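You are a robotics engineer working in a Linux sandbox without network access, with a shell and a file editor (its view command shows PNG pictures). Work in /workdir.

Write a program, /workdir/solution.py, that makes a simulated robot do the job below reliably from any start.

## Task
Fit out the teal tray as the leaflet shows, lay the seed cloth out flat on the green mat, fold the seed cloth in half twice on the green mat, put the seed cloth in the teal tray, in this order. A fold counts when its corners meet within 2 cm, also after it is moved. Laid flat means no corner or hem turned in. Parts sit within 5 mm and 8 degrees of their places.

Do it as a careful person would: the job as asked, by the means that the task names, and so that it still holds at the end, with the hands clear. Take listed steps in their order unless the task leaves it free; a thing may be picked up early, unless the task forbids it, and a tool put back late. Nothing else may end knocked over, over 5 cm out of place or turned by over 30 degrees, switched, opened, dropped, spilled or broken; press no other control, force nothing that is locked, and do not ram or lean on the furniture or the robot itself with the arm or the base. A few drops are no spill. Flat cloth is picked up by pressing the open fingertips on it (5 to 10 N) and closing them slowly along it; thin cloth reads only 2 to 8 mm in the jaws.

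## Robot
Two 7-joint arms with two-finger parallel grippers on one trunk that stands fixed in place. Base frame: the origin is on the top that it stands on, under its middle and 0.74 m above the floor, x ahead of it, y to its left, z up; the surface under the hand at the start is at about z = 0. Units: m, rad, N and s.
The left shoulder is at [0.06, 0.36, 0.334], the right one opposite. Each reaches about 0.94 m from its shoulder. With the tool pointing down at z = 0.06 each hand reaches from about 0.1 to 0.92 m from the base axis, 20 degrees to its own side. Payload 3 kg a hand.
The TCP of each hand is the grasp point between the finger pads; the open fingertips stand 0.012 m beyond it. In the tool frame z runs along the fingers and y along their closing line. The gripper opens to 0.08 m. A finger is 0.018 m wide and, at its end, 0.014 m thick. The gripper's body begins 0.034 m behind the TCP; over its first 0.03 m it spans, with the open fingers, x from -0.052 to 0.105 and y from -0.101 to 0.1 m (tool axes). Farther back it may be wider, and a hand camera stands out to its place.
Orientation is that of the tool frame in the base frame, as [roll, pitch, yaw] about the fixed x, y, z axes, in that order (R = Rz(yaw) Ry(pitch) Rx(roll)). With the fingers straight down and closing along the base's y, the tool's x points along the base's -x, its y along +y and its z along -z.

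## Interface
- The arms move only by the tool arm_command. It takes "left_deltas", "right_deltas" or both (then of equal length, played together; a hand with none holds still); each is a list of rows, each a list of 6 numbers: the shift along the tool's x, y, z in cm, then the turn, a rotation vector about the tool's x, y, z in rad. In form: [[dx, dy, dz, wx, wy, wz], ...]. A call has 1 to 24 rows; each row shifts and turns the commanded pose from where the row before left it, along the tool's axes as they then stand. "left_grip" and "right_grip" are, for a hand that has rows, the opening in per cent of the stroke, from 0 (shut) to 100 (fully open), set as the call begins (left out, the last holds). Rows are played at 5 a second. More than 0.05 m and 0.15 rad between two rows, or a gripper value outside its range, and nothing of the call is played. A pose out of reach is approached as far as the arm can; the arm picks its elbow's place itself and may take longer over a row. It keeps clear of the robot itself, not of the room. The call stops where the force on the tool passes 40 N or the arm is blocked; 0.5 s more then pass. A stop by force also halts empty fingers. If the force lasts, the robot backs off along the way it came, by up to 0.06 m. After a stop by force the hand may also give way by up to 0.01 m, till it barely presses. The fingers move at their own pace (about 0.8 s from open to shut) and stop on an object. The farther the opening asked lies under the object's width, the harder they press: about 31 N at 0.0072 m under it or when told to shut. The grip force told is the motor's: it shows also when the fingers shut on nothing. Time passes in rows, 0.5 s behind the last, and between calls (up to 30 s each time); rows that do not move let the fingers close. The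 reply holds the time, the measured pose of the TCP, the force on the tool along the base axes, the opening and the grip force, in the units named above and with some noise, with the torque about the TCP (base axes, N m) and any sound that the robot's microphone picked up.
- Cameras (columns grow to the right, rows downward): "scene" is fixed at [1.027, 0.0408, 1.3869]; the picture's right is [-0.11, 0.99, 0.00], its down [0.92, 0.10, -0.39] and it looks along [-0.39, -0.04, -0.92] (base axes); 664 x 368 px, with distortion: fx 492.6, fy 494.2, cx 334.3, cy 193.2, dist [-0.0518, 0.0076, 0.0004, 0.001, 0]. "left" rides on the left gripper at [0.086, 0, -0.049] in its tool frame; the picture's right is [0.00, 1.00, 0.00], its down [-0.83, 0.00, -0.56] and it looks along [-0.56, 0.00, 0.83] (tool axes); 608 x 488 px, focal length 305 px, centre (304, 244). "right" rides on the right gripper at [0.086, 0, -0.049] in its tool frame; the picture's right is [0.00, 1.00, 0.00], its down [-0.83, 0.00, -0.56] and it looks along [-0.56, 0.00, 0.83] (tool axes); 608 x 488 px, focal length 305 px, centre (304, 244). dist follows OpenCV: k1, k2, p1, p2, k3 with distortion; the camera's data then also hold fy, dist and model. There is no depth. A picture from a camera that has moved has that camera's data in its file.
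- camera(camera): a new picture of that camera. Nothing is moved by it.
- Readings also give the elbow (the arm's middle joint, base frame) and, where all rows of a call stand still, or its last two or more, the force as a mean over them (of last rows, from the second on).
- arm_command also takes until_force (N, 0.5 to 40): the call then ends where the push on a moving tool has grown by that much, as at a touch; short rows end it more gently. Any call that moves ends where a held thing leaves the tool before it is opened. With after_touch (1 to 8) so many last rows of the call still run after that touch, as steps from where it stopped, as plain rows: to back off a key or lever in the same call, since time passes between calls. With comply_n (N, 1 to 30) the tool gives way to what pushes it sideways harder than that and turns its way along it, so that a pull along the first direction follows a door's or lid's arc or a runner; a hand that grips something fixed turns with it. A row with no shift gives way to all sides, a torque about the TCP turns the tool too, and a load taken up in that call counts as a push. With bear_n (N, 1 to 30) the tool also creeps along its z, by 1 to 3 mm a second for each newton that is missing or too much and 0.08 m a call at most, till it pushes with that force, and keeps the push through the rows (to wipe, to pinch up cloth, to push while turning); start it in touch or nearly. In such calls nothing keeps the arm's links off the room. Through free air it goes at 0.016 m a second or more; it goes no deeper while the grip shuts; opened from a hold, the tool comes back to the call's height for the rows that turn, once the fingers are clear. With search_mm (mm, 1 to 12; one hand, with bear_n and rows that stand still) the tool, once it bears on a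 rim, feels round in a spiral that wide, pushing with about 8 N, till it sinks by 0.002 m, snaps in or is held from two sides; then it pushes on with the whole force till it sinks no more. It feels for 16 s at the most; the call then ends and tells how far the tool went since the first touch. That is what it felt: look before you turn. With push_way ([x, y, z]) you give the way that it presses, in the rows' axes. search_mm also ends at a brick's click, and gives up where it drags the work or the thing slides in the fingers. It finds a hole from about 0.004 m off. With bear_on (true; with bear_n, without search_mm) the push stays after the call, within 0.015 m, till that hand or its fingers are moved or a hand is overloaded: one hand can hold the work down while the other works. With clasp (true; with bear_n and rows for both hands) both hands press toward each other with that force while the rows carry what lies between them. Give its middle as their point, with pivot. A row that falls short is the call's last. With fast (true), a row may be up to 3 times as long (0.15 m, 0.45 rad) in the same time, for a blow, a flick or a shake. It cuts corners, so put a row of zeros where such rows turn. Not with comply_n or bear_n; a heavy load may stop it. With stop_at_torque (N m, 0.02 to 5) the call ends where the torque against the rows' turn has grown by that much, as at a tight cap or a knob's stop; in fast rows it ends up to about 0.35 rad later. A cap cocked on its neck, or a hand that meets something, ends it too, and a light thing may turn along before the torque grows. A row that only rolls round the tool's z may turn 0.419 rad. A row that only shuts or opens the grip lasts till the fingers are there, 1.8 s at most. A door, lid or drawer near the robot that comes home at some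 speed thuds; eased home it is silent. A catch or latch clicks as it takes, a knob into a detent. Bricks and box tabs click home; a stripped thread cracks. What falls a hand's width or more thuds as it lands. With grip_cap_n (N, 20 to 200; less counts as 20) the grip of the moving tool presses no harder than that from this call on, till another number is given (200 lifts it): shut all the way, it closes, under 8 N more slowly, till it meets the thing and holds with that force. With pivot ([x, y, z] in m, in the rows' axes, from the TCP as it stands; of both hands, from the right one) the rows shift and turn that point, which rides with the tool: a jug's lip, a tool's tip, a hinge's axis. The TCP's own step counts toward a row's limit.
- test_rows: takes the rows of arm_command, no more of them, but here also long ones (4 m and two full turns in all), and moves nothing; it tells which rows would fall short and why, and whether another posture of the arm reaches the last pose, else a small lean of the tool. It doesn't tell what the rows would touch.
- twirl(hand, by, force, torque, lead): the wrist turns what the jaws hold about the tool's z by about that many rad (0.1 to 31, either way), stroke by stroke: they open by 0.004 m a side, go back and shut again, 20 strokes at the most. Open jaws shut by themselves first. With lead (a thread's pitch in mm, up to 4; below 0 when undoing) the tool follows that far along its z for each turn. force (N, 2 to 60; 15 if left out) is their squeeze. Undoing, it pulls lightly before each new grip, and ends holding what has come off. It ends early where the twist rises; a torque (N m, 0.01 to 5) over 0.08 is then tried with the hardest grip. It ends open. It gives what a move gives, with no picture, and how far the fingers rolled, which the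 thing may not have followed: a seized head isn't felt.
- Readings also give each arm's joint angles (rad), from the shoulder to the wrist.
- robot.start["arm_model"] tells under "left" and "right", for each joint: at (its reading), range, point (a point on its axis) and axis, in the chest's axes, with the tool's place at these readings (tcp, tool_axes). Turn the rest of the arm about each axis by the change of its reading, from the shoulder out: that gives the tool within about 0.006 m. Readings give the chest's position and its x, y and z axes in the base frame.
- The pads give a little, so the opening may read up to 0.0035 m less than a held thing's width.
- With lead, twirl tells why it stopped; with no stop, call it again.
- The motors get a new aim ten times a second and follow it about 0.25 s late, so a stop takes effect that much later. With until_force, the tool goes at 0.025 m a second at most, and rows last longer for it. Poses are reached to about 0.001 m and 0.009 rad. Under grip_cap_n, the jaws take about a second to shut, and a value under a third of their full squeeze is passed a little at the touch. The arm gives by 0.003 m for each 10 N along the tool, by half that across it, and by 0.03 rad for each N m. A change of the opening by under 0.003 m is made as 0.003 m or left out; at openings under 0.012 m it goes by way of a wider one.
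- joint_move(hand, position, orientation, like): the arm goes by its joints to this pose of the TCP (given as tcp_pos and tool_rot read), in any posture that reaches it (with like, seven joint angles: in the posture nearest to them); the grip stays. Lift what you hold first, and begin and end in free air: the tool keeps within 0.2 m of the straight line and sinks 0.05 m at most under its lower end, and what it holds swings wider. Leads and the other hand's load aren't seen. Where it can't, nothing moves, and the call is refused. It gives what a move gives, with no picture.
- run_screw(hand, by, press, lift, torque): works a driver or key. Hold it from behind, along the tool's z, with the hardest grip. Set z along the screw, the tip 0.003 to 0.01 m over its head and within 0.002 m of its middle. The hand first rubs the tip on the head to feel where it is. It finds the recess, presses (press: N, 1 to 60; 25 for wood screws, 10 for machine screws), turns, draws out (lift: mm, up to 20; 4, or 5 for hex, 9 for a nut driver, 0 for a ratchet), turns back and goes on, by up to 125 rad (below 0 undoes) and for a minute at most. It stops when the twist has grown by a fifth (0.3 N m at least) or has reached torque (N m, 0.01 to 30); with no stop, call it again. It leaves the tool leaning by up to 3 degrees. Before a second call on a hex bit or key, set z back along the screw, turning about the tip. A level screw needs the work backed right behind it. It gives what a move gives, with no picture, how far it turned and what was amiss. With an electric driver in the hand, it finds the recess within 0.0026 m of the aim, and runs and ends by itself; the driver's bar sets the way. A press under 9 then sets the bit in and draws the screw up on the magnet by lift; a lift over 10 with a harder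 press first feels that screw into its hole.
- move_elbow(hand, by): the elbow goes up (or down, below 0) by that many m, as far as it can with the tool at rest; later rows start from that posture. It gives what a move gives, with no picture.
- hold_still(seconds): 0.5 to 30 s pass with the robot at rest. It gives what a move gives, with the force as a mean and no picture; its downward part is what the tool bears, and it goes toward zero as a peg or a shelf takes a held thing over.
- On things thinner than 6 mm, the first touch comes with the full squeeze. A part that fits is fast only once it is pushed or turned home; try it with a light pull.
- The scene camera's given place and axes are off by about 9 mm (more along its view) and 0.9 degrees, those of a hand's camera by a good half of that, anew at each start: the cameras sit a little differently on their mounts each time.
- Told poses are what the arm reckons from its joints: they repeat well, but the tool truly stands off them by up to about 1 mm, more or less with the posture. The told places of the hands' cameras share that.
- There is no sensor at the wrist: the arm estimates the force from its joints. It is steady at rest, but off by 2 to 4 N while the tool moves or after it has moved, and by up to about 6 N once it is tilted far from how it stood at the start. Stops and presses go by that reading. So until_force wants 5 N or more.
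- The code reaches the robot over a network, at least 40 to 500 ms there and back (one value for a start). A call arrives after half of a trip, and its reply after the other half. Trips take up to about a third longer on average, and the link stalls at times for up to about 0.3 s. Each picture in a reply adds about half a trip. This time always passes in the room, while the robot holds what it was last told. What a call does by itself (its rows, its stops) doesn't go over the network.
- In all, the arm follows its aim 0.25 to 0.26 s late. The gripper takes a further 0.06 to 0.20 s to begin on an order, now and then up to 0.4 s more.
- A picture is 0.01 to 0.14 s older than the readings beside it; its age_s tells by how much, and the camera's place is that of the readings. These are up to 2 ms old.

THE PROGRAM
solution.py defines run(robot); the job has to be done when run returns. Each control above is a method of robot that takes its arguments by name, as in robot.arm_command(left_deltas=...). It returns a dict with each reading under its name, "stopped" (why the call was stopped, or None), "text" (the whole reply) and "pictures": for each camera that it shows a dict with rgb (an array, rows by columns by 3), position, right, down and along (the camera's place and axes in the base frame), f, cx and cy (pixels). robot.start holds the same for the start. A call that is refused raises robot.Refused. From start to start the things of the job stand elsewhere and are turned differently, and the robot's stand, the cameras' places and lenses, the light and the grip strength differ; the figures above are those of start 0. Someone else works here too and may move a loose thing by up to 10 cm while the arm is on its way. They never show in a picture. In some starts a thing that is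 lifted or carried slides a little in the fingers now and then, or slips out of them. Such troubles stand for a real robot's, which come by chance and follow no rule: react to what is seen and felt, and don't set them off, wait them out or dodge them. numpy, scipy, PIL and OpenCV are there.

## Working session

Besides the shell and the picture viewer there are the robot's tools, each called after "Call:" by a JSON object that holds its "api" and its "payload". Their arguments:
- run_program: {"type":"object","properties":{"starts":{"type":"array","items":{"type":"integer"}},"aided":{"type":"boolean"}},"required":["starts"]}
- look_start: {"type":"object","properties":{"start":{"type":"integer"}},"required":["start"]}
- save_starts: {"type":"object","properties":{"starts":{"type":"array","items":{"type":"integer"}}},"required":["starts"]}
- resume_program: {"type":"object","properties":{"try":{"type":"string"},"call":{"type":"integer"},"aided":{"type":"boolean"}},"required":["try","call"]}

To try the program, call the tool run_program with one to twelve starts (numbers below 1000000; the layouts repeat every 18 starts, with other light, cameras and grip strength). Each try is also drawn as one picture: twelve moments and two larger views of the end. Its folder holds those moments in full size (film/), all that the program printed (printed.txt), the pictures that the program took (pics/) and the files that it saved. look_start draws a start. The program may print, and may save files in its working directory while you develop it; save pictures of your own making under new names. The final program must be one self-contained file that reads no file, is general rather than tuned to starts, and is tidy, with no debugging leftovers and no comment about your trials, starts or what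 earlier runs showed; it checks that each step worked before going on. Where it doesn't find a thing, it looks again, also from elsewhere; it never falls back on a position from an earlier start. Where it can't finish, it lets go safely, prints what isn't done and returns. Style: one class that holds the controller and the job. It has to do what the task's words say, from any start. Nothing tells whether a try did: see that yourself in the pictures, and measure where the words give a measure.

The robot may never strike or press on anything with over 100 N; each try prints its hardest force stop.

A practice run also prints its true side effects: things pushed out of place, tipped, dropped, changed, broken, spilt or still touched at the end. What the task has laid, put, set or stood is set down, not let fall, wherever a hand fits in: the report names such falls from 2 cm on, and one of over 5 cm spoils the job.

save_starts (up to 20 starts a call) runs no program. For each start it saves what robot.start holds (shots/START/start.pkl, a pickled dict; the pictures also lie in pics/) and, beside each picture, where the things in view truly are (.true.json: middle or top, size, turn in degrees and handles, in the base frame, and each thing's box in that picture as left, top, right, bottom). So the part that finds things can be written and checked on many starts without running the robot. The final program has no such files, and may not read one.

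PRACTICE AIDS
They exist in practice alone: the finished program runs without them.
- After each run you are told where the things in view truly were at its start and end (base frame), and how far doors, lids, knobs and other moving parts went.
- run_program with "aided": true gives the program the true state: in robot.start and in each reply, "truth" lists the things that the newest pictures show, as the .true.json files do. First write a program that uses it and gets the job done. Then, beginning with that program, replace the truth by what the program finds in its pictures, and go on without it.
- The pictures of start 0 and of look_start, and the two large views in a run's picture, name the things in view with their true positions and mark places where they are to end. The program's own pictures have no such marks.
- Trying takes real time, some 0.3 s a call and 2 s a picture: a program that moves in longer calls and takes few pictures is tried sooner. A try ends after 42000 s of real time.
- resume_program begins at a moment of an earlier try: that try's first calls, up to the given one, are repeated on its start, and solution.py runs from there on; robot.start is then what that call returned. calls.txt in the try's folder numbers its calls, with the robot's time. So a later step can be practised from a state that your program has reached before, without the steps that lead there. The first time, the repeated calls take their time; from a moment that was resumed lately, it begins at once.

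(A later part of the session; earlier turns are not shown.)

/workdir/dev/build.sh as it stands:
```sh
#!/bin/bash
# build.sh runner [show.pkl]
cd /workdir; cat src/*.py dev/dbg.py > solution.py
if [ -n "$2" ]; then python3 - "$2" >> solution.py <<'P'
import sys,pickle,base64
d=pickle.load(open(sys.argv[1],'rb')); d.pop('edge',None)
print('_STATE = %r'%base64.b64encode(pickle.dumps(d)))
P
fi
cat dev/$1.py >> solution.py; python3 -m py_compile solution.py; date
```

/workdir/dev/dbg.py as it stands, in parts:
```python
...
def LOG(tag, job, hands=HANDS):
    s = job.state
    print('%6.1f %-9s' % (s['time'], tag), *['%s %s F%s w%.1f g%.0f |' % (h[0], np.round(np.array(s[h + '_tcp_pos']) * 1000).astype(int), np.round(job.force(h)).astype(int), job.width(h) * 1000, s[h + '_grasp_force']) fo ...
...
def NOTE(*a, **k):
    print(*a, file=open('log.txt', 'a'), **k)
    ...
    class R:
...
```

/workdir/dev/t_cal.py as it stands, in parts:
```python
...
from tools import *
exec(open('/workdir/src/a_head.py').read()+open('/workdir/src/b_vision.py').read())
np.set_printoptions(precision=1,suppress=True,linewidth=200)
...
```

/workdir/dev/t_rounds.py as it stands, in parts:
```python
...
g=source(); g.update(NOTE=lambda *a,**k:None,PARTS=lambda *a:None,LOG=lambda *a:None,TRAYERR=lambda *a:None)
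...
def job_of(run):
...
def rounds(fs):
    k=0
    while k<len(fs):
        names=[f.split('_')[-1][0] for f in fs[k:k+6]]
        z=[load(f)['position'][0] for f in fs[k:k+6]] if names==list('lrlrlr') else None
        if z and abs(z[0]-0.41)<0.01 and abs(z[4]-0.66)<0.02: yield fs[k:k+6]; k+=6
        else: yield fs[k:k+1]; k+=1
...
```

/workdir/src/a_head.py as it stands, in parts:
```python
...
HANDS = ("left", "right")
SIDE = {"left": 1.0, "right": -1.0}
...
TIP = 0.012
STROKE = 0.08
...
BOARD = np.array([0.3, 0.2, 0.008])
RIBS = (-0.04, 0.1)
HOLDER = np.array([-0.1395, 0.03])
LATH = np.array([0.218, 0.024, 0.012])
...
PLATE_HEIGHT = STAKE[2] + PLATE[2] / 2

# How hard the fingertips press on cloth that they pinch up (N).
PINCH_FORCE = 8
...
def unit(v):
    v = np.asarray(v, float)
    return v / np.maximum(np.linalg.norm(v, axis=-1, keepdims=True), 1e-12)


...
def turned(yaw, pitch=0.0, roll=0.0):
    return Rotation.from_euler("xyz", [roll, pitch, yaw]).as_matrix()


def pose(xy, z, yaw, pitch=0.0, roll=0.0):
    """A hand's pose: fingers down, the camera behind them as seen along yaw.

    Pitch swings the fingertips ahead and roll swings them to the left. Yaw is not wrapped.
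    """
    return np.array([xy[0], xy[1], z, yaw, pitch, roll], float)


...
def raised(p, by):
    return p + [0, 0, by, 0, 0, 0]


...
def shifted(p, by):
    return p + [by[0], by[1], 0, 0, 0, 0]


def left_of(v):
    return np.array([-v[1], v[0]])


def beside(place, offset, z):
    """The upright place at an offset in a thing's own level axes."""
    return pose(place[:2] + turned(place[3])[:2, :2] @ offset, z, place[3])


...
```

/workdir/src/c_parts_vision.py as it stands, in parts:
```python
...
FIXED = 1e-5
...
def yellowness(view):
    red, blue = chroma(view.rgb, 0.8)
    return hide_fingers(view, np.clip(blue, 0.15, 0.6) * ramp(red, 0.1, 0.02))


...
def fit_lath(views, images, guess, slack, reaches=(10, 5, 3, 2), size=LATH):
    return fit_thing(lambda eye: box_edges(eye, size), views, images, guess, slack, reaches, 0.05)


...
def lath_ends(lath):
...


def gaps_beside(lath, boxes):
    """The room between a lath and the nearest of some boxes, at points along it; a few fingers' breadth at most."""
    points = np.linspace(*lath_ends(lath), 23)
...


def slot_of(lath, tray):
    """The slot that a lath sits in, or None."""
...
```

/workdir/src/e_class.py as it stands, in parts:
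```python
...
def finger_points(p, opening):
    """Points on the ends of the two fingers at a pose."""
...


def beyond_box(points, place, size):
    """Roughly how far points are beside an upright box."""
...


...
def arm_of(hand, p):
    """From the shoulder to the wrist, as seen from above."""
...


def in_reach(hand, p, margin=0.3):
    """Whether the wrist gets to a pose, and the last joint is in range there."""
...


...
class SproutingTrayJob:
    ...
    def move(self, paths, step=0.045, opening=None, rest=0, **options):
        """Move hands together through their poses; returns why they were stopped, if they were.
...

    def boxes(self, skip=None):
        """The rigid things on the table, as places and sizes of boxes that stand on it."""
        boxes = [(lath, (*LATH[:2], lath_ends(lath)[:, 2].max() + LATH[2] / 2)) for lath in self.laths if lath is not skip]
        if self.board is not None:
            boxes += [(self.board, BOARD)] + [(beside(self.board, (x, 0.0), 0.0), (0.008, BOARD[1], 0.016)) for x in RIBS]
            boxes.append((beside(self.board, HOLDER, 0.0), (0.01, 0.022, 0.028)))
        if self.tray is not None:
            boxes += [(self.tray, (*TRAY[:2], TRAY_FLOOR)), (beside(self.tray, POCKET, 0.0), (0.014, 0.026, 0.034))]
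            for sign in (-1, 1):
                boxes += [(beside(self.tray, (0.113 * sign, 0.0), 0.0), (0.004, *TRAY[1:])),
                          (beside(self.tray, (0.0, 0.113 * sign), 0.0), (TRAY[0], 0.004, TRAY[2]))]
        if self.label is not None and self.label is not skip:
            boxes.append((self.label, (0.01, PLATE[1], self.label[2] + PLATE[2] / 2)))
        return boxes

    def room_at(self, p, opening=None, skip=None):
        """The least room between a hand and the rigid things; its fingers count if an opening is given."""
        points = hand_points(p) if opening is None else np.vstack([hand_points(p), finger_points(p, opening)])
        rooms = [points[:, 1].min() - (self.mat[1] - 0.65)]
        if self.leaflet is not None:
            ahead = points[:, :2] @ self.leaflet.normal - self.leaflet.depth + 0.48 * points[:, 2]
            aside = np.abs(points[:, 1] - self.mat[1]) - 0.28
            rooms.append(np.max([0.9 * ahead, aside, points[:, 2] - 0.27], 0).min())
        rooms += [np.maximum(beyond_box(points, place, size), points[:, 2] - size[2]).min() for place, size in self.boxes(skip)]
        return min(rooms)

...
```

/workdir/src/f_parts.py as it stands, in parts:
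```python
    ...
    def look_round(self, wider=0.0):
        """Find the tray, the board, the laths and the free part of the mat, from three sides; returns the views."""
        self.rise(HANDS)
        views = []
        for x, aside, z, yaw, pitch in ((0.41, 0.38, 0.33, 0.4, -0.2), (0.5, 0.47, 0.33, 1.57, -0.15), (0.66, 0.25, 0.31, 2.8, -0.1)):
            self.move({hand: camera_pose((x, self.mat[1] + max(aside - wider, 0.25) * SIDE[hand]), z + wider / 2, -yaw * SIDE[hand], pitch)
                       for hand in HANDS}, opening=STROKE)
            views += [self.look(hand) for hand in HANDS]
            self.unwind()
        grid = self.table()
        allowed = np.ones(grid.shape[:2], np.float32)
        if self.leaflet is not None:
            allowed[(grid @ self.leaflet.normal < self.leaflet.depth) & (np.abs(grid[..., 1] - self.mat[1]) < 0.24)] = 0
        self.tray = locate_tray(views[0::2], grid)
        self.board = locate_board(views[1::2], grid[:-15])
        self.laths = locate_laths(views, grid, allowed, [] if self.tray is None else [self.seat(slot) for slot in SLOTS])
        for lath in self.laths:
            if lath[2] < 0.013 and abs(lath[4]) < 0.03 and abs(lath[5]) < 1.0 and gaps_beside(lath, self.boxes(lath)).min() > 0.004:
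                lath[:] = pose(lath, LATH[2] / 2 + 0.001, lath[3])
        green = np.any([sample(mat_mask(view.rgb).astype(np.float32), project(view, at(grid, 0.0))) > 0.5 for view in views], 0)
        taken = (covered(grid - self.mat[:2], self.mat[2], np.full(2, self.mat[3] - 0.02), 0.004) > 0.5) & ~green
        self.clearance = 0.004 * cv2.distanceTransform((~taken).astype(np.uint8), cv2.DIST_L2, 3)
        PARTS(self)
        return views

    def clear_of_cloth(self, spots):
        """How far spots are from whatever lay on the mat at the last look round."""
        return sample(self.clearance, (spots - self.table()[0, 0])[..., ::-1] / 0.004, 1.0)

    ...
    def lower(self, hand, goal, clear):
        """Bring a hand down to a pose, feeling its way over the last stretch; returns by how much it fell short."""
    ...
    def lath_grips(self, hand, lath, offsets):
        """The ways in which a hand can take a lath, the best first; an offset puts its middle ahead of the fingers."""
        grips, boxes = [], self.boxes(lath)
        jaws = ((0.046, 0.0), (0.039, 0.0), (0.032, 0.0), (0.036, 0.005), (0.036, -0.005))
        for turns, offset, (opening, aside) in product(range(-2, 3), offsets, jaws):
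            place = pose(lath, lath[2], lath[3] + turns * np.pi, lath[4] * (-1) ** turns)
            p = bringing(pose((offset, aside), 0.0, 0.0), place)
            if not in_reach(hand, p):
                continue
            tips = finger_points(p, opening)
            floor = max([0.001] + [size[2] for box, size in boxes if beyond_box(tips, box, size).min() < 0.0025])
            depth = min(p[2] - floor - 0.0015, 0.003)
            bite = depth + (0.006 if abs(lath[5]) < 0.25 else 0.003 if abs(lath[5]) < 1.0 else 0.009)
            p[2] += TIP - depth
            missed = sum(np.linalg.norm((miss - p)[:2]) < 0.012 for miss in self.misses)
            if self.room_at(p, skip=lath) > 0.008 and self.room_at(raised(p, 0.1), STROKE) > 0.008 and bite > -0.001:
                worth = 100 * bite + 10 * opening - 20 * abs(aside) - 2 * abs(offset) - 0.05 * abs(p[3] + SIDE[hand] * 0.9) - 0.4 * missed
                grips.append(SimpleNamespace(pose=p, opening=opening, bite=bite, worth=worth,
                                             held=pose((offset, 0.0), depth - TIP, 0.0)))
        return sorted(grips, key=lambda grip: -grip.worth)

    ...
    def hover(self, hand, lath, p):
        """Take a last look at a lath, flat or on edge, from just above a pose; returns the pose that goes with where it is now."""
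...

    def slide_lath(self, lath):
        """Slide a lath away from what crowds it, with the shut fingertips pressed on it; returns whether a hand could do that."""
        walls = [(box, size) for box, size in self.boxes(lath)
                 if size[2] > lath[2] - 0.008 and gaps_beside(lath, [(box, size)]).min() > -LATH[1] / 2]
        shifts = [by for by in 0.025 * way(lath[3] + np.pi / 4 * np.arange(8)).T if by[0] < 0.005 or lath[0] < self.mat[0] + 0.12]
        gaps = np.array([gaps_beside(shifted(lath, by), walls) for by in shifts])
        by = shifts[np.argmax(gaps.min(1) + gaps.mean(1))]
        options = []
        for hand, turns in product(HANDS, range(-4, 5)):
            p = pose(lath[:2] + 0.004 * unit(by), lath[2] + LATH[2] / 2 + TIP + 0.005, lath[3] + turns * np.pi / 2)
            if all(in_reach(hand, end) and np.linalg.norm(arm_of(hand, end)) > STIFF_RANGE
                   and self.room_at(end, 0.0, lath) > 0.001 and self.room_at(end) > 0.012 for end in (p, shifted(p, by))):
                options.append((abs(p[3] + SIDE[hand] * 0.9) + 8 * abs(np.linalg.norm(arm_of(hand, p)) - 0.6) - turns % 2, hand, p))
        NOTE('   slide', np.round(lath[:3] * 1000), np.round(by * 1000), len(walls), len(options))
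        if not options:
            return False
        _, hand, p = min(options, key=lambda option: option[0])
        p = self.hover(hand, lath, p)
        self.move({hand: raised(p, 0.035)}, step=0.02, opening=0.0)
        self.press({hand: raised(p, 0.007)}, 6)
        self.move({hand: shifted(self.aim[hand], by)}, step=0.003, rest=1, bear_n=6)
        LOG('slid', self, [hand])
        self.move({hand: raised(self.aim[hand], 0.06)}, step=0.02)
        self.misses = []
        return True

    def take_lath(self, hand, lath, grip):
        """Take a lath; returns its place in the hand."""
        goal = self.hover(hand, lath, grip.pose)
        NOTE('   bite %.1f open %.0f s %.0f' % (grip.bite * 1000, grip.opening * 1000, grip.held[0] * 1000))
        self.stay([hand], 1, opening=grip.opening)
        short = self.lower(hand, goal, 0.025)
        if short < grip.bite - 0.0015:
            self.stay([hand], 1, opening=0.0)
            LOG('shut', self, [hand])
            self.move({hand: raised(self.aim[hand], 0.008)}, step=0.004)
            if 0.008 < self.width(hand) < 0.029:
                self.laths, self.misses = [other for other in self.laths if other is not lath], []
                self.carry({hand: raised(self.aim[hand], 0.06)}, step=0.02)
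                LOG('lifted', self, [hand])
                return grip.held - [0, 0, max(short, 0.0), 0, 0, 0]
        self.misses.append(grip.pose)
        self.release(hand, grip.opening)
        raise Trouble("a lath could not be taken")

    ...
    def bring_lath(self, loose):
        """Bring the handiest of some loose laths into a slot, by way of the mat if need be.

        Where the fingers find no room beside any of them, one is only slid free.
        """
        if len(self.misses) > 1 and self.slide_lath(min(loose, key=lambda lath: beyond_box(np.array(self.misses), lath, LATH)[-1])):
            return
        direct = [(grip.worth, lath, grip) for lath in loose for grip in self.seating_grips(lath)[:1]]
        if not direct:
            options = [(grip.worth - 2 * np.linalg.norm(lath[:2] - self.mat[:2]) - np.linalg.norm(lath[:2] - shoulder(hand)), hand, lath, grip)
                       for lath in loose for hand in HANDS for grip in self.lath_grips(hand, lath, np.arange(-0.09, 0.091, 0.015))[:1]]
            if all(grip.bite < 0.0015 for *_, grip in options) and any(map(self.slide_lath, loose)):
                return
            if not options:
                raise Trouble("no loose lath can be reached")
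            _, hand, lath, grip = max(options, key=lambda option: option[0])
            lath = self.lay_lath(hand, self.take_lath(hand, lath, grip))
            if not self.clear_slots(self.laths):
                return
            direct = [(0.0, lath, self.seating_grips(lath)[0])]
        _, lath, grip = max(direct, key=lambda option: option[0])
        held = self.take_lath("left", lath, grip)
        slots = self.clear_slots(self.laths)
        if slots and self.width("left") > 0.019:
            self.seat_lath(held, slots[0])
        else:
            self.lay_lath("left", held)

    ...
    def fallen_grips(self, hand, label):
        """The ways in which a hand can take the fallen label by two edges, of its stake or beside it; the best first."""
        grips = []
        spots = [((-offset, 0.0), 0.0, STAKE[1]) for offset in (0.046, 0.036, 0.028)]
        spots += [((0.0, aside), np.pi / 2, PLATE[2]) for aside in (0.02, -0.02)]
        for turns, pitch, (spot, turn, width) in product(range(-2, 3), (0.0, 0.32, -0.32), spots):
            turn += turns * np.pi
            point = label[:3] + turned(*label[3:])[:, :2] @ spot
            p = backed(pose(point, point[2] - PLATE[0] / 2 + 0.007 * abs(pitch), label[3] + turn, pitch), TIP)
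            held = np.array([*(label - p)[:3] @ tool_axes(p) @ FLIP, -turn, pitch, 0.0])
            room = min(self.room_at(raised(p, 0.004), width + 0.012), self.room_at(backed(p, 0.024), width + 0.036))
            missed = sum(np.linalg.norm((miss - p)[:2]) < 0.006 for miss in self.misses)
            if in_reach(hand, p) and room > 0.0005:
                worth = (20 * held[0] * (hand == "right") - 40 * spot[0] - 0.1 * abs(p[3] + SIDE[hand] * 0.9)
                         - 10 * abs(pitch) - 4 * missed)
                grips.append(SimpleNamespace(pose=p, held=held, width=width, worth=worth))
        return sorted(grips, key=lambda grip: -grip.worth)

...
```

```bash
cd /workdir && cat > dev/t_crowd.py <<'E'
"""errors of look_round's laths against the truth in the logs of aided runs"""
import sys,re,os; sys.path.insert(0,'/workdir/dev')
from t_rounds import *
def truths(run):
    out=[]
    for l in open(f'/workdir/runs/{run}/log.txt'):
        if ' round board' in l: out.append([])
        elif l.startswith('     lath ['):
            for m in re.findall(r'\(\[([^\]]*)\], ([-\d.]+), ([-\d.]+)\)',l):
                t=(*map(float,m[0].split(',')),float(m[1]),float(m[2]))
                if t not in out[-1]: out[-1].append(t)
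    return out
if __name__=='__main__':
  E=[]
  for run in sys.argv[1:]:
    job,fs=job_of(run); T=truths(run); R=[r for r in rounds(fs) if len(r)==6]
    last=None
    for r,t in zip(R,T):
        if sorted(t)==last: continue
        last=sorted(t)
        job.queue=list(r); job.look_round()
        for c in t:
            if not job.laths: print(run,'none'); continue
            l=min(job.laths,key=lambda l:np.linalg.norm(l[:2]-c[:2])); d=(l[:3]-c[:3])@turned(l[3])*1000
            tilt=np.degrees(np.arccos(abs(turned(*l[3:])[2,2]))); dt=tilt-min(c[4],180-c[4])
            E.append([*d,dt])
            if abs(d[0])>6 or abs(d[1])>2.6 or abs(d[2])>3 or abs(dt)>17: print(run,r[0].split('/')[-1],np.round(np.array(c[:3])*1000),c[4],'err',d.round(1),round(dt),None if job.tray is None else slot_of(l,job.tray))
  E=np.abs(E); print(len(E),'median',np.median(E,0).round(1),'p90',np.percentile(E,90,axis=0).round(1))
E
(time python3 dev/t_crowd.py 145_start17 145_start22 > /tmp/a0.txt) 2>&1 | grep real & (python3 dev/t_crowd.py 145_start35 145_start4 144_start112 > /tmp/b0.txt); wait; cat /tmp/a0.txt /tmp/b0.txt
```

```text
real	2m2.081s
145_start17 013_left.png [ 529. -156.    6.] 0.0 err [ 0.5 -2.1  4.9] 15 None
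145_start17 059_left.png [ 534. -242.   22.] 0.0 err [0.  3.3 2.7] 43 None
145_start17 059_left.png [ 529. -156.    6.] 0.0 err [ 0.6 -2.2  5.1] 15 None
145_start17 086_left.png [ 537. -266.   22.] 0.0 err [-0.4 -1.3 -3.2] 54 None
145_start17 086_left.png [ 529. -156.    6.] 0.0 err [ 0.6 -2.3  5.1] 13 None
145_start17 125_left.png [ 534. -242.   22.] 0.0 err [-0.1  3.4  2.3] 43 None
145_start17 125_left.png [533. 447.  10.] 0.0 err [ 0.7 -0.2  1.8] 17 0.078
145_start17 162_left.png [ 534. -242.   22.] 0.0 err [0.3 3.3 2.3] 43 None
145_start17 225_left.png [ 534. -238.   22.] 0.0 err [10.5  1.8 -1. ] 3 None
145_start17 247_left.png [ 537. -269.   22.] 0.0 err [0.2 3.8 7. ] 30 None
145_start22 013_left.png [ 560. -287.   22.] 0.0 err [ 0.4 -0.6 -1.9] 36 None
145_start22 061_left.png [ 561. -253.   22.] 0.0 err [-0.2 -1.3 -1.7] 51 None
145_start22 061_left.png [ 560. -229.   22.] 0.0 err [0.4 3.2 2.9] 39 None
145_start22 099_left.png [523. 452.  10.] 0.0 err [ 0.4 -1.3  1.8] 17 0.078
145_start22 099_left.png [ 560. -229.   22.] 0.0 err [0.3 3.  2.6] 42 None
145_start22 126_left.png [ 561. -253.   22.] 0.0 err [ 0.5 -0.2 -6.4] 9 None
145_start22 126_left.png [ 560. -229.   22.] 0.0 err [0.4 1.9 4.7] 48 None
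145_start22 180_left.png [ 561. -253.   22.] 0.0 err [-0.2 -1.4 -1.4] 51 None
145_start22 180_left.png [ 560. -229.   22.] 0.0 err [0.2 3.  2.6] 42 None
145_start22 265_left.png [530. 348.  10.] 0.0 err [ 0.6 -0.7 -0.1] 21 -0.026
145_start22 323_left.png [530. 348.  10.] 0.0 err [ 0.7 -0.8  1.2] 30 -0.026
64 median [ 0.5  1.2  1.1 11.7] p90 [ 1.   2.8  3.1 42.3]
145_start35 013_left.png [ 535. -243.   22.] 0.0 err [-0.7 -0.4 -3.5] 43 None
145_start35 013_left.png [ 529. -156.    6.] 0.0 err [ 0.3 -2.2  5.4] 15 None
145_start35 049_left.png [ 537. -272.   22.] 0.0 err [0.6 2.4 3.3] 3 None
145_start35 049_left.png [ 529. -156.    6.] 0.0 err [ 0.5 -2.2  5.3] 16 None
145_start35 115_left.png [ 529. -156.    6.] 0.0 err [ 0.7 -2.2  5.2] 15 None
145_start35 171_left.png [ 537. -272.   22.] 0.0 err [0.7 2.5 3.3] 3 None
145_start35 171_left.png [534. 450.  10.] 180.0 err [1.  0.2 1.8] 18 0.078
145_start35 236_left.png [ 535. -243.   22.] 0.0 err [-0.3 -0.8 -3.3] 43 None
145_start35 262_left.png [ 540. -299.   22.] 0.0 err [-0.5 -0.7 -2. ] 36 None
145_start35 299_left.png [534. 450.  10.] 180.0 err [ 0.6 -0.   1.7] 17 0.078
145_start4 014_left.png [ 560. -287.   22.] 0.0 err [ 0.4 -0.3 -1.9] 38 None
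145_start4 092_left.png [ 560. -260.   22.] 0.0 err [  1.5   1.7 -12.4] 6 None
145_start4 092_left.png [ 560. -233.   22.] 0.0 err [ 0.6  3.  -5.1] 32 None
145_start4 183_left.png [ 560. -233.   22.] 0.0 err [0.  3.7 4.9] 39 None
145_start4 227_left.png [ 560. -233.   22.] 0.0 err [0.3 1.1 2.2] 49 None
145_start4 313_left.png [ 560. -261.   22.] 0.0 err [-0.2 -0.8 -2. ] 23 None
145_start4 351_left.png [529. 349.  10.] 0.0 err [-0.   0.5  1.2] 30 -0.026
145_start4 402_left.png [529. 350.  10.] 0.0 err [ 0.1 -0.4 -0.2] 18 -0.026
144_start112 200_left.png [528. 399.  30.] 10.0 err [ 1.5  5.2 -1.6] 3 None
144_start112 200_left.png [599. 388.  30.] 11.0 err [2.1 5.1 2.1] 5 None
144_start112 256_left.png [527. 403.  30.] 11.0 err [  2.4   6.4 -13.6] 8 None
144_start112 256_left.png [ 560. -287.   22.] 0.0 err [ 1.2  0.4 -1.2] 37 None
144_start112 256_left.png [598. 393.  30.] 11.0 err [-65.6  29.4 -13.6] 8 None
144_start112 306_left.png [523. 451.  16.] 90.0 err [ -2.7 -41.7   0.1] -69 None
144_start112 356_left.png [528. 410.  16.] 13.0 err [-2.9 42.1 -5.6] -3 0.078
144_start112 356_left.png [665. 100.  12.] 90.0 err [-0.2 -0.3  3.3] -2 None
144_start112 405_left.png [529. 349.  10.] 0.0 err [ 1.7 -0.5 -0.3] 17 -0.026
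144_start112 405_left.png [665. 100.  12.] 90.0 err [-134.8 -169.6   -5. ] -90 None
144_start112 462_left.png [494. -54.  12.] 90.0 err [  65.9 -231.1    8.9] -82 None
144_start112 483_left.png [ 560. -287.   22.] 0.0 err [-1.6  5.  -1.5] 5 None
144_start112 505_left.png [ 559. -284.   22.] 0.0 err [ 9.3 51.9 -6.1] 39 None
144_start112 559_left.png [525. 401.  10.] 0.0 err [-0.3 -0.7  1.3] 20 0.026
144_start112 559_left.png [ 575. -235.   22.] 0.0 err [-10.1 531.3 -10.9] 23 -0.078
144_start112 608_left.png [523. 452.  10.] 0.0 err [-0.5  3.  -1.1] 0 0.078
144_start112 608_left.png [525. 400.  10.] 0.0 err [-0.3  3.2 -0.3] 12 0.026
144_start112 608_left.png [529. 348.  10.] 0.0 err [-0.1  2.8 -0.5] 14 -0.026
144_start112 608_left.png [533. 296.  10.] 0.0 err [-0.8  2.7  1.4] 30 -0.078
144_start112 655_left.png [522. 455.  10.] 0.0 err [ 0.2  3.8 -0.6] 0 0.078
144_start112 655_left.png [524. 403.  10.] 0.0 err [0.6 4.4 0.2] 13 0.026
144_start112 655_left.png [529. 351.  10.] 0.0 err [-0.   4.   0.1] 15 -0.026
144_start112 655_left.png [532. 300.  10.] 0.0 err [-0.1  3.2  0.9] 22 -0.078
116 median [0.4 1.  1.  8. ] p90 [ 1.9  4.2  5.  31.3]
```

```bash
cd /workdir && cat > dev/t_rest.py <<'E'
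import sys,re,os; sys.path.insert(0,'/workdir/dev')
from t_crowd import *
for run in sys.argv[1:]:
    job,fs=job_of(run); T=truths(run); R=[r for r in rounds(fs) if len(r)==6]
    seen=set()
    for r,t in zip(R,T):
        key=[(c,tuple(sorted(o for o in t if np.linalg.norm(np.subtract(o[:2],c[:2]))<0.045))) for c in t]
        if all(k in seen for k in key): continue
        job.queue=list(r); views=job.look_round(); images=[yellowness(v) for v in views]
        for c,k in zip(t,key):
            if k in seen: continue
            seen.add(k)
            l=min(job.laths,key=lambda l:np.linalg.norm(l[:2]-c[:2]))
            if np.linalg.norm(l[:2]-c[:2])>0.015 or slot_of(l,job.tray) is not None: continue
            free=[fit_lath(views,images,[*l[:5],roll],[0.01,0.01,0.008,0.05,0.06,0.3]) for roll in (0,-.7,.7,np.pi/2)]
            f=max(free,key=lambda fit: fit[1] - 0.06 * abs(np.sin(fit[0][5])))
            out=[]
            for size in (LATH,LATH-[0.001,0.0013,0.001]):
              out.append([fit_lath(views,images,pose(l,z,l[3],0,roll),[0.01,0.01,FIXED,0.05,FIXED,FIXED],size=size)[1] for z,roll in ((0.006,0),(0.022,0),(0.012,np.pi/2),(0.028,np.pi/2))])
            print(run[4:],r[0].split('/')[-1][:3],np.round(np.array(c[:3])*1000).astype(int),int(c[4]),len(k[1]),'free %.2f z%.0f p%.0f r%.0f'%(f[1],f[0][2]*1000,*np.degrees(f[0][4:])),np.round(out[0],2),np.round(out[1],2))
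E
(python3 dev/t_rest.py 145_start17 145_start22 145_start35 145_start4 > /tmp/a1.txt) 2>&1 & (python3 dev/t_rest.py 144_start112 143_start112 > /tmp/b1.txt 2>&1); wait; cat /tmp/a1.txt /tmp/b1.txt
```

```text
start17 013 [ 535 -243   22] 0 1 free 0.63 z21 p0 r-4 [0.28 0.59 0.29 0.42] [0.28 0.6  0.29 0.32]
start17 013 [ 539 -297   22] 0 1 free 0.62 z21 p0 r5 [0.44 0.56 0.4  0.39] [0.37 0.64 0.28 0.36]
start17 013 [ 529 -156    6] 0 1 free 0.83 z10 p-0 r-15 [0.6  0.32 0.3  0.24] [0.64 0.29 0.33 0.2 ]
start17 013 [ 461 -390   12] 90 1 free 0.68 z14 p-2 r86 [0.18 0.17 0.64 0.27] [0.21 0.23 0.83 0.28]
start17 059 [ 534 -242   22] 0 2 free 0.61 z24 p-0 r-43 [0.22 0.5  0.34 0.29] [0.32 0.57 0.45 0.31]
start17 059 [565 177   6] 180 1 free 0.94 z6 p0 r-1 [0.94 0.2  0.53 0.18] [0.94 0.29 0.59 0.17]
start17 059 [ 537 -266   22] 0 2 free 0.81 z20 p-0 r-4 [0.47 0.74 0.5  0.35] [0.38 0.64 0.38 0.43]
start17 086 [489 228   6] 180 1 free 0.89 z6 p-0 r1 [0.89 0.32 0.47 0.25] [0.81 0.34 0.58 0.26]
start17 225 [ 537 -266   22] 0 2 free 0.66 z22 p1 r-4 [0.41 0.69 0.47 0.34] [0.34 0.66 0.44 0.3 ]
start17 225 [ 534 -238   22] 0 2 free 0.76 z20 p1 r-3 [0.33 0.66 0.38 0.41] [0.42 0.65 0.35 0.32]
start17 247 [ 537 -269   22] 0 2 free 0.68 z28 p0 r-30 [0.34 0.42 0.4  0.29] [0.38 0.41 0.34 0.29]
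start17 247 [ 534 -238   22] 0 2 free 0.62 z21 p1 r1 [0.31 0.56 0.27 0.37] [0.4  0.63 0.3  0.29]
start22 013 [ 560 -287   22] 0 1 free 0.67 z19 p0 r36 [0.47 0.43 0.27 0.42] [0.45 0.64 0.23 0.32]
start22 013 [ 560 -233   22] 0 1 free 0.65 z21 p0 r-6 [0.31 0.63 0.34 0.42] [0.29 0.63 0.26 0.31]
start22 013 [ 577 -146   12] 90 1 free 0.77 z14 p-0 r84 [0.39 0.41 0.62 0.23] [0.42 0.44 0.58 0.27]
start22 013 [ 356 -233    6] 0 1 free 0.62 z5 p-2 r-12 [0.44 0.26 0.35 0.32] [0.78 0.28 0.38 0.21]
start22 061 [ 561 -253   22] 0 2 free 0.81 z21 p0 r-13 [0.29 0.75 0.49 0.3 ] [0.27 0.74 0.31 0.37]
start22 061 [660  94   6] 0 1 free 0.98 z7 p1 r-11 [0.74 0.57 0.51 0.32] [0.65 0.34 0.5  0.38]
start22 061 [ 560 -229   22] 0 2 free 0.69 z24 p-0 r-39 [0.3  0.49 0.37 0.42] [0.31 0.58 0.44 0.38]
start22 126 [ 289 -229    6] 0 1 free 0.80 z3 p-0 r26 [0.62 0.29 0.6  0.08] [0.7  0.26 0.48 0.09]
start22 204 [ 560 -229   22] 0 1 free 0.66 z20 p0 r1 [0.29 0.56 0.36 0.45] [0.31 0.62 0.3  0.36]
start22 204 [ 561 -277   22] 0 1 free 0.67 z20 p0 r-2 [0.38 0.55 0.44 0.43] [0.34 0.59 0.32 0.43]
start22 228 [ 560 -229   22] 0 1 free 0.74 z22 p1 r6 [0.32 0.61 0.32 0.34] [0.27 0.72 0.29 0.45]
start35 013 [ 535 -243   22] 0 1 free 0.65 z21 p0 r-0 [0.37 0.59 0.37 0.36] [0.34 0.64 0.27 0.28]
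start35 013 [ 539 -297   22] 0 1 free 0.63 z21 p0 r4 [0.51 0.61 0.4  0.34] [0.45 0.63 0.36 0.27]
start35 013 [ 529 -156    6] 0 1 free 0.74 z10 p0 r-15 [0.45 0.25 0.48 0.29] [0.58 0.27 0.45 0.25]
start35 013 [ 461 -390   12] 90 1 free 0.84 z12 p0 r83 [0.33 0.16 0.46 0.3 ] [0.28 0.18 0.61 0.28]
start35 049 [ 537 -272   22] 0 2 free 0.69 z24 p0 r-3 [0.32 0.57 0.37 0.27] [0.32 0.4  0.31 0.25]
start35 049 [ 535 -243   22] 0 2 free 0.71 z21 p0 r-6 [0.26 0.68 0.45 0.36] [0.26 0.61 0.33 0.31]
start35 049 [ 462 -388   12] 90 1 free 0.82 z13 p0 r83 [0.27 0.15 0.49 0.22] [0.24 0.2  0.64 0.32]
start35 236 [ 539 -289   22] 0 1 free 0.60 z22 p0 r9 [0.48 0.51 0.42 0.38] [0.48 0.52 0.39 0.27]
start35 262 [ 540 -299   22] 0 1 free 0.74 z19 p-1 r36 [0.44 0.71 0.33 0.27] [0.43 0.85 0.29 0.19]
start35 323 [ 540 -300   22] 0 1 free 0.76 z21 p1 r-7 [0.42 0.69 0.34 0.4 ] [0.4  0.81 0.27 0.34]
start4 014 [ 560 -233   22] 0 1 free 0.66 z21 p0 r6 [0.27 0.53 0.42 0.37] [0.39 0.65 0.32 0.31]
start4 014 [ 560 -287   22] 0 1 free 0.70 z19 p1 r38 [0.43 0.54 0.38 0.44] [0.48 0.64 0.34 0.3 ]
start4 014 [ 577 -146   12] 90 1 free 0.76 z13 p-0 r82 [0.38 0.42 0.66 0.32] [0.41 0.46 0.59 0.31]
start4 014 [ 356 -233    6] 0 1 free 0.74 z4 p0 r19 [0.6  0.24 0.39 0.38] [0.92 0.41 0.28 0.22]
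start4 065 [ 560 -260   22] 0 2 free 0.63 z22 p0 r-8 [0.33 0.53 0.34 0.35] [0.29 0.78 0.31 0.29]
start4 065 [661  94   6] 0 1 free 0.95 z7 p0 r-11 [0.84 0.58 0.51 0.31] [0.65 0.44 0.51 0.31]
start4 065 [ 560 -233   22] 0 2 free 0.77 z23 p0 r-3 [0.34 0.66 0.47 0.41] [0.38 0.78 0.39 0.31]
start4 092 [600  38   6] 0 1 free 0.96 z6 p-0 r3 [0.97 0.41 0.41 0.33] [0.81 0.4  0.41 0.38]
start4 227 [ 560 -261   22] 0 2 free 0.59 z23 p0 r-7 [0.3  0.55 0.35 0.34] [0.29 0.61 0.33 0.29]
start4 227 [ 560 -233   22] 0 2 free 0.80 z21 p0 r7 [0.3  0.65 0.5  0.36] [0.32 0.79 0.44 0.29]
start4 313 [ 561 -209   22] 0 1 free 0.68 z20 p1 r0 [0.49 0.63 0.29 0.3 ] [0.37 0.65 0.3  0.29]
start4 313 [ 560 -261   22] 0 1 free 0.65 z19 p0 r-23 [0.27 0.48 0.4  0.37] [0.28 0.56 0.36 0.33]
start112 200 [528 399  30] 10 1 free 0.65 z27 p-9 r10 [0.37 0.43 0.26 0.29] [0.37 0.45 0.25 0.26]
start112 200 [ 560 -287   22] 0 1 free 0.65 z20 p-0 r-7 [0.47 0.6  0.32 0.33] [0.39 0.75 0.22 0.32]
start112 200 [523 450  16] 90 1 free 0.93 z16 p0 r93 [0.21 0.29 0.72 0.3 ] [0.27 0.32 0.54 0.34]
start112 200 [599 388  30] 11 1 free 0.70 z31 p-10 r-13 [0.33 0.43 0.2  0.27] [0.27 0.47 0.2  0.23]
start112 256 [527 403  30] 11 1 free 0.87 z15 p-2 r-19 [0.36 0.44 0.34 0.28] [0.31 0.58 0.35 0.3 ]
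start112 256 [523 450  16] 90 1 free 0.78 z15 p-1 r95 [0.26 0.24 0.49 0.44] [0.25 0.55 0.43 0.48]
start112 306 [528 410  16] 13 2 free 0.75 z15 p-2 r-21 [0.36 0.43 0.34 0.2 ] [0.36 0.56 0.35 0.3 ]
start112 356 [665 100  12] 90 1 free 0.92 z14 p0 r-88 [0.37 0.33 0.8  0.45] [0.42 0.34 0.72 0.37]
start112 253 [528 399  30] 10 1 free 0.57 z31 p-11 r21 [0.32 0.33 0.27 0.19] [0.3  0.37 0.25 0.23]
start112 253 [523 450  16] 90 1 free 0.80 z15 p-0 r96 [0.26 0.23 0.5  0.4 ] [0.21 0.27 0.49 0.49]
start112 253 [599 388  30] 11 1 free 0.59 z31 p-11 r-5 [0.22 0.3  0.28 0.28] [0.28 0.29 0.3  0.28]
start112 316 [523 451  16] 90 1 free 0.77 z15 p-0 r95 [0.28 0.22 0.48 0.45] [0.21 0.48 0.38 0.49]
start112 377 [524 451  16] 90 1 free 0.66 z15 p-0 r90 [0.25 0.24 0.49 0.43] [0.23 0.28 0.38 0.5 ]
start112 439 [524 451  16] 90 1 free 0.77 z15 p-0 r95 [0.16 0.38 0.49 0.44] [0.17 0.48 0.39 0.5 ]
start112 461 [466 -64   6] 0 1 free 1.00 z7 p-0 r5 [0.98 0.21 0.48 0.13] [0.81 0.24 0.64 0.17]
start112 461 [525 451  16] 90 1 free 0.96 z15 p-0 r93 [0.31 0.32 0.64 0.39] [0.25 0.39 0.74 0.38]
start112 522 [599 387  30] 11 1 free 0.59 z32 p-11 r29 [0.25 0.31 0.28 0.31] [0.27 0.3  0.27 0.27]
start112 581 [525 451  16] 90 1 free 0.65 z15 p0 r90 [0.27 0.21 0.51 0.44] [0.22 0.49 0.39 0.49]
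start112 597 [509 -65   6] 0 1 free 1.00 z7 p-0 r5 [0.99 0.21 0.47 0.16] [0.79 0.24 0.61 0.17]
start112 597 [526 451  16] 90 1 free 0.93 z16 p0 r93 [0.26 0.33 0.55 0.36] [0.25 0.38 0.55 0.38]
start112 709 [527 399  30] 10 1 free 0.62 z28 p-9 r-5 [0.31 0.41 0.26 0.3 ] [0.33 0.41 0.25 0.23]
start112 709 [526 451  16] 90 1 free 0.94 z15 p0 r93 [0.3  0.31 0.68 0.35] [0.25 0.34 0.7  0.34]
start112 770 [526 451  16] 90 1 free 0.62 z15 p0 r90 [0.27 0.2  0.5  0.45] [0.22 0.49 0.36 0.47]
start112 831 [526 451  16] 90 1 free 0.67 z15 p0 r90 [0.29 0.2  0.54 0.44] [0.22 0.46 0.37 0.47]
start112 853 [526 452  16] 90 1 free 0.92 z16 p0 r93 [0.28 0.3  0.62 0.35] [0.25 0.32 0.68 0.35]
start112 914 [599 387  30] 11 1 free 0.59 z32 p-10 r30 [0.22 0.31 0.27 0.31] [0.26 0.31 0.29 0.26]
start112 974 [526 452  16] 90 1 free 0.73 z14 p-0 r96 [0.29 0.21 0.52 0.43] [0.2  0.43 0.35 0.45]
start112 103 [527 452  16] 90 1 free 0.65 z15 p0 r90 [0.27 0.19 0.49 0.44] [0.24 0.23 0.35 0.47]
start112 109 [527 452  16] 90 1 free 0.72 z14 p0 r95 [0.27 0.22 0.52 0.43] [0.19 0.24 0.35 0.46]
start112 111 [480 -65   6] 0 1 free 1.00 z7 p-0 r5 [0.94 0.3  0.53 0.18] [0.79 0.24 0.68 0.18]
start112 111 [527 452  16] 90 1 free 0.95 z15 p0 r93 [0.3  0.32 0.7  0.35] [0.25 0.33 0.71 0.35]
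start112 134 [527 452  16] 90 1 free 0.65 z15 p0 r90 [0.28 0.22 0.48 0.44] [0.23 0.5  0.34 0.46]
start112 146 [527 452  16] 90 1 free 0.66 z14 p0 r90 [0.3  0.38 0.55 0.46] [0.21 0.45 0.38 0.46]
start112 147 [508 -65   6] 180 1 free 1.00 z7 p0 r5 [0.95 0.27 0.5  0.13] [0.81 0.25 0.64 0.2 ]
start112 147 [527 452  16] 90 1 free 0.95 z15 p0 r93 [0.27 0.27 0.73 0.3 ] [0.27 0.29 0.65 0.32]
start112 160 [495 -64   6] 180 1 free 1.00 z7 p0 r5 [0.98 0.27 0.53 0.16] [0.82 0.24 0.6  0.17]
start112 160 [527 452  16] 90 1 free 0.90 z17 p0 r93 [0.26 0.34 0.58 0.38] [0.25 0.37 0.66 0.32]
start112 177 [527 453  16] 90 1 free 0.66 z14 p0 r91 [0.29 0.22 0.59 0.44] [0.21 0.43 0.39 0.43]
start112 194 [527 453  16] 90 1 free 0.74 z14 p0 r95 [0.28 0.22 0.54 0.43] [0.2  0.22 0.38 0.46]
start112 199 [527 453  16] 90 1 free 0.78 z15 p0 r95 [0.27 0.22 0.5  0.44] [0.2  0.22 0.35 0.47]
start112 201 [527 453  16] 90 1 free 0.94 z15 p0 r93 [0.32 0.31 0.67 0.34] [0.24 0.32 0.73 0.35]
start112 216 [527 453  16] 90 1 free 0.65 z15 p0 r90 [0.29 0.22 0.51 0.43] [0.2  0.44 0.39 0.45]
```

```bash
cd /workdir && cp -r src dev/old/src_145 && python3 - <<'E'
import re
p='src/f_parts.py'; s=open(p).read()
a=s.index("    def slide_lath(self, lath):"); b=s.index("    def take_lath(self")
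s=s[:a]+'''    def push_lath(self, lath):
        """Push a crowded lath lengthwise with the shut fingers until its end stands out; returns whether a hand could do that."""
        walls = [(box, size) for box, size in self.boxes(lath) if size[2] > lath[2] - 0.004]
        pushes, least = [], min(gaps_beside(lath, walls).min() - 0.003, 0.0)
        for hand, end, side, turns in product(HANDS, lath_ends(lath), (-1, 1), range(-4, 5)):
            ahead = unit(lath[:2] - end[:2])
            across, along = (0.009, 0.014) if turns % 2 else (0.014, 0.009)
            touch = pose(end[:2] - along * ahead + side * (across - 0.003) * left_of(ahead), TIP + 0.0025, lath[3] + turns * np.pi / 2)
            path = np.linspace(shifted(touch, -0.016 * ahead), shifted(touch, STAGGER * ahead), 9)
            floor = self.floor_under(np.vstack([finger_points(p, 0.0) for p in path]), 0.004, lath)
            path, pushed = raised(path, floor), shifted(lath, STAGGER * ahead)
            gaps, ends = gaps_beside(pushed, walls), lath_ends(pushed)[:, 0]
            if (floor < end[2] and gaps.min() > least and 0.17 < ends.min() and ends.max() < self.mat[0] + 0.22
                    and all(in_reach(hand, p) and self.room_at(p) > 0.008 for p in path[::4])
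                    and self.room_at(raised(path[0], 0.1), STROKE) > 0.008):
                cost = 0.1 * abs(touch[3] + SIDE[hand] * 0.9) + abs(np.linalg.norm(arm_of(hand, touch)) - 0.55) - 100 * gaps.mean()
                pushes.append((cost, hand, path[0], (path[-1] - path[0])[:2]))
        NOTE('   push', np.round(lath[:3] * 1000), len(walls), len(pushes))
        if not pushes:
            return False
        _, hand, start, stroke = min(pushes, key=lambda push: push[0])
        self.misses = []
        start = self.hover(hand, lath, start)
        self.move({hand: raised(start, 0.04)}, step=0.012, opening=0.0)
        if self.lower(hand, start, 0.025) < 0.005:
            self.move({hand: shifted(start, stroke)}, step=0.005, rest=1, until_force=12)
        LOG('pushed', self, [hand])
        self.move({hand: [shifted(raised(self.aim[hand], z), -0.08 * stroke) for z in (0.002, 0.06)]}, step=0.02)
        return True

'''+s[b:]
s=s.replace('''        grips, boxes = [], self.boxes(lath)
        jaws =''','''        grips = []
        jaws =''')
s=s.replace('''            tips = finger_points(p, opening)
            floor = max([0.001] + [size[2] for box, size in boxes if beyond_box(tips, box, size).min() < 0.0025])
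            depth = min(p[2] - floor - 0.0015, 0.003)
''','''            depth = min(p[2] - self.floor_under(finger_points(p, opening), 0.0025, lath) - 0.0015, 0.003)
''')
s=s.replace("self.slide_lath","self.push_lath").replace("one is only slid free","one is only pushed free")
s=s.replace('''        for lath in self.laths:
            if lath[2] < 0.013 and abs(lath[4]) < 0.03 and abs(lath[5]) < 1.0 and gaps_beside(lath, self.boxes(lath)).min() > 0.004:
                lath[:] = pose(lath, LATH[2] / 2 + 0.001, lath[3])
''','''        for lath in self.laths:
            lath[:] = self.settled(lath)
''')
s=s.replace('''    def clear_of_cloth(self, spots):''','''    def settled(self, lath):
        """A level lath that lies free on the table or across the board's ribs, and not on edge, lies flat on them."""
        if abs(lath[4]) < 0.03 and abs(lath[5]) < 1.0:
            if lath[2] < 0.013 and gaps_beside(lath, self.boxes(lath)).min() > 0.004:
                return pose(lath, LATH[2] / 2 + 0.001, lath[3])
            if lath[2] < 0.031 and sum(gaps_beside(lath, [rib]).min() < -0.01 for rib in self.ribs()) == len(RIBS):
                return pose(lath, RIB[2] + LATH[2] / 2, lath[3])
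        return lath

    def clear_of_cloth(self, spots):''')
open(p,'w').write(s)
p='src/e_class.py'; s=open(p).read()
s=s.replace('''    def boxes(self, skip=None):''','''    def ribs(self):
        return [] if self.board is None else [(beside(self.board, (x, 0.0), 0.0), RIB) for x in RIBS]

    def boxes(self, skip=None):''')
s=s.replace('''            boxes += [(self.board, BOARD)] + [(beside(self.board, (x, 0.0), 0.0), (0.008, BOARD[1], 0.016)) for x in RIBS]
            boxes.append((beside(self.board, HOLDER, 0.0), (0.01, 0.022, 0.028)))
''','''            boxes += [(self.board, BOARD), (beside(self.board, HOLDER, 0.0), (0.01, 0.022, 0.028))] + self.ribs()
''')
s=s.replace('''    def room_at(self, p, opening=None, skip=None):''','''    def floor_under(self, points, margin, skip):
        """The height of the tallest thing that some points are over, or within a margin of."""
        return max([0.001] + [size[2] for box, size in self.boxes(skip) if beyond_box(points, box, size).min() < margin])

    def room_at(self, p, opening=None, skip=None):''')
open(p,'w').write(s)
p='src/a_head.py'; s=open(p).read()
s=s.replace("RIBS = (-0.04, 0.1)\n","RIB = np.array([0.008, 0.2, 0.016])\nRIBS = (-0.04, 0.1)\n")
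s=s.replace("# How hard the fingertips press on cloth","# How far a lath is pushed lengthwise where the fingers find no room beside it (m).\nSTAGGER = 0.05\n# How hard the fingertips press on cloth")
open(p,'w').write(s)
E
grep -n "push_lath" src/f_parts.py; dev/build.sh r_crowd
```

```text
163:    def push_lath(self, lath):
291:        if len(self.misses) > 1 and self.push_lath(min(loose, key=lambda lath: beyond_box(np.array(self.misses), lath, LATH)[-1])):
297:            if all(grip.bite < 0.0015 for *_, grip in options) and any(map(self.push_lath, loose)):
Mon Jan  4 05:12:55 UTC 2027
```

```bash
cd /workdir && cat > dev/t_push.py <<'E'
import sys,time; sys.path.insert(0,'/workdir/dev')
from t_rounds import *
import t_rounds
t_rounds.g['NOTE']=print
for run,k in (('145_start17',4),('145_start22',4),('145_start4',5),('140_start112',-2)):
    job,fs=job_of(run); R=[r for r in rounds(fs) if len(r)==6]
    job.queue=list(R[k]); job.look_round(); job.label=beside(job.board, HOLDER, BOARD[2] + PLATE_HEIGHT)
    print(run,job.mat.round(3),job.board.round(3))
    def hover(hand,lath,p): print('      ',hand,np.round(p,3)); raise Trouble
    job.hover=hover
    for l in job.laths:
        if slot_of(l,job.tray) is None:
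            t=time.time(); b=[(h,round(g.bite*1000,1)) for h in HANDS for g in job.lath_grips(h,l,np.arange(-0.09,0.091,0.015))[:1]]
            print('  lath',np.round(l[:3]*1000),np.round(np.degrees(l[3:])),b,round(time.time()-t,1))
            try: job.push_lath(l)
            except Trouble: pass
E
python3 dev/t_push.py
```

```text
145_start17 [0.51  0.055 0.002 0.379] [ 0.507 -0.273  0.004  0.094 -0.     0.   ]
  lath [ 534. -239.   22.] [5. 0. 0.] [] 0.7
   push [ 534. -239.   22.] 9 0
  lath [ 536. -267.   22.] [5. 0. 0.] [] 0.8
   push [ 536. -267.   22.] 9 0
145_start22 [ 0.511  0.055 -0.001  0.379] [ 0.531 -0.26   0.004 -0.001 -0.    -0.   ]
  lath [ 561. -254.   22.] [-0.  0.  0.] [] 0.7
   push [ 561. -254.   22.] 8 0
  lath [ 560. -226.   22.] [-0.  0.  0.] [] 0.8
   push [ 560. -226.   22.] 8 0
145_start4 [0.51  0.055 0.001 0.379] [ 0.529 -0.259  0.004  0.002 -0.    -0.   ]
  lath [ 560. -258.   22.] [0. 0. 0.] [] 0.7
   push [ 560. -258.   22.] 8 0
  lath [ 559. -231.   22.] [0. 0. 0.] [] 0.8
   push [ 559. -231.   22.] 8 0
140_start112 [ 0.51   0.055 -0.     0.379] [ 0.53  -0.259  0.004  0.01  -0.    -0.   ]
  lath [ 558. -255.   22.] [1. 0. 0.] [] 0.7
   push [ 558. -255.   22.] 8 0
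  lath [ 560. -290.   22.] [4. 0. 0.] [] 0.7
   push [ 560. -290.   22.] 8 4
       right [ 0.699 -0.287  0.03   1.632  0.     0.   ]
```

```bash
cd /workdir && python3 - <<'E'
p='src/f_parts.py'; s=open(p).read()
s=s.replace("self.boxes(lath) if size[2] > lath[2] - 0.004]","self.boxes(lath) if size[2] > lath[2] - 0.004 and box is not self.label]")
s=s.replace("floor < end[2] and gaps.min() > least","floor < end[2] and gaps[1:-1].min() > least")
open(p,'w').write(s)
E
python3 dev/t_push.py; dev/build.sh r_crowd
```

```text
145_start17 [0.51  0.055 0.002 0.379] [ 0.507 -0.273  0.004  0.094 -0.     0.   ]
  lath [ 534. -239.   22.] [5. 0. 0.] [] 0.8
   push [ 534. -239.   22.] 8 4
       right [ 0.672 -0.221  0.03   1.655  0.     0.   ]
  lath [ 536. -267.   22.] [5. 0. 0.] [] 0.7
   push [ 536. -267.   22.] 8 4
       right [ 0.675 -0.262  0.03   1.653  0.     0.   ]
145_start22 [ 0.511  0.055 -0.001  0.379] [ 0.531 -0.26   0.004 -0.001 -0.    -0.   ]
  lath [ 561. -254.   22.] [-0.  0.  0.] [] 0.4
   push [ 561. -254.   22.] 7 4
       right [ 0.7   -0.261  0.03   1.567  0.     0.   ]
  lath [ 560. -226.   22.] [-0.  0.  0.] [] 0.4
   push [ 560. -226.   22.] 7 3
       right [ 0.699 -0.221  0.03   1.565  0.     0.   ]
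145_start4 [0.51  0.055 0.001 0.379] [ 0.529 -0.259  0.004  0.002 -0.    -0.   ]
  lath [ 560. -258.   22.] [0. 0. 0.] [] 0.5
   push [ 560. -258.   22.] 7 4
       right [ 0.699 -0.264  0.03   1.572  0.     0.   ]
  lath [ 559. -231.   22.] [0. 0. 0.] [] 0.6
   push [ 559. -231.   22.] 7 3
       right [ 0.698 -0.225  0.03   1.574  0.     0.   ]
140_start112 [ 0.51   0.055 -0.     0.379] [ 0.53  -0.259  0.004  0.01  -0.    -0.   ]
  lath [ 558. -255.   22.] [1. 0. 0.] [] 0.5
   push [ 558. -255.   22.] 7 4
       right [ 0.696 -0.246  0.03   1.597  0.     0.   ]
  lath [ 560. -290.   22.] [4. 0. 0.] [] 0.4
   push [ 560. -290.   22.] 7 4
       right [ 0.699 -0.287  0.03   1.632  0.     0.   ]
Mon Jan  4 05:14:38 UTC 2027
```

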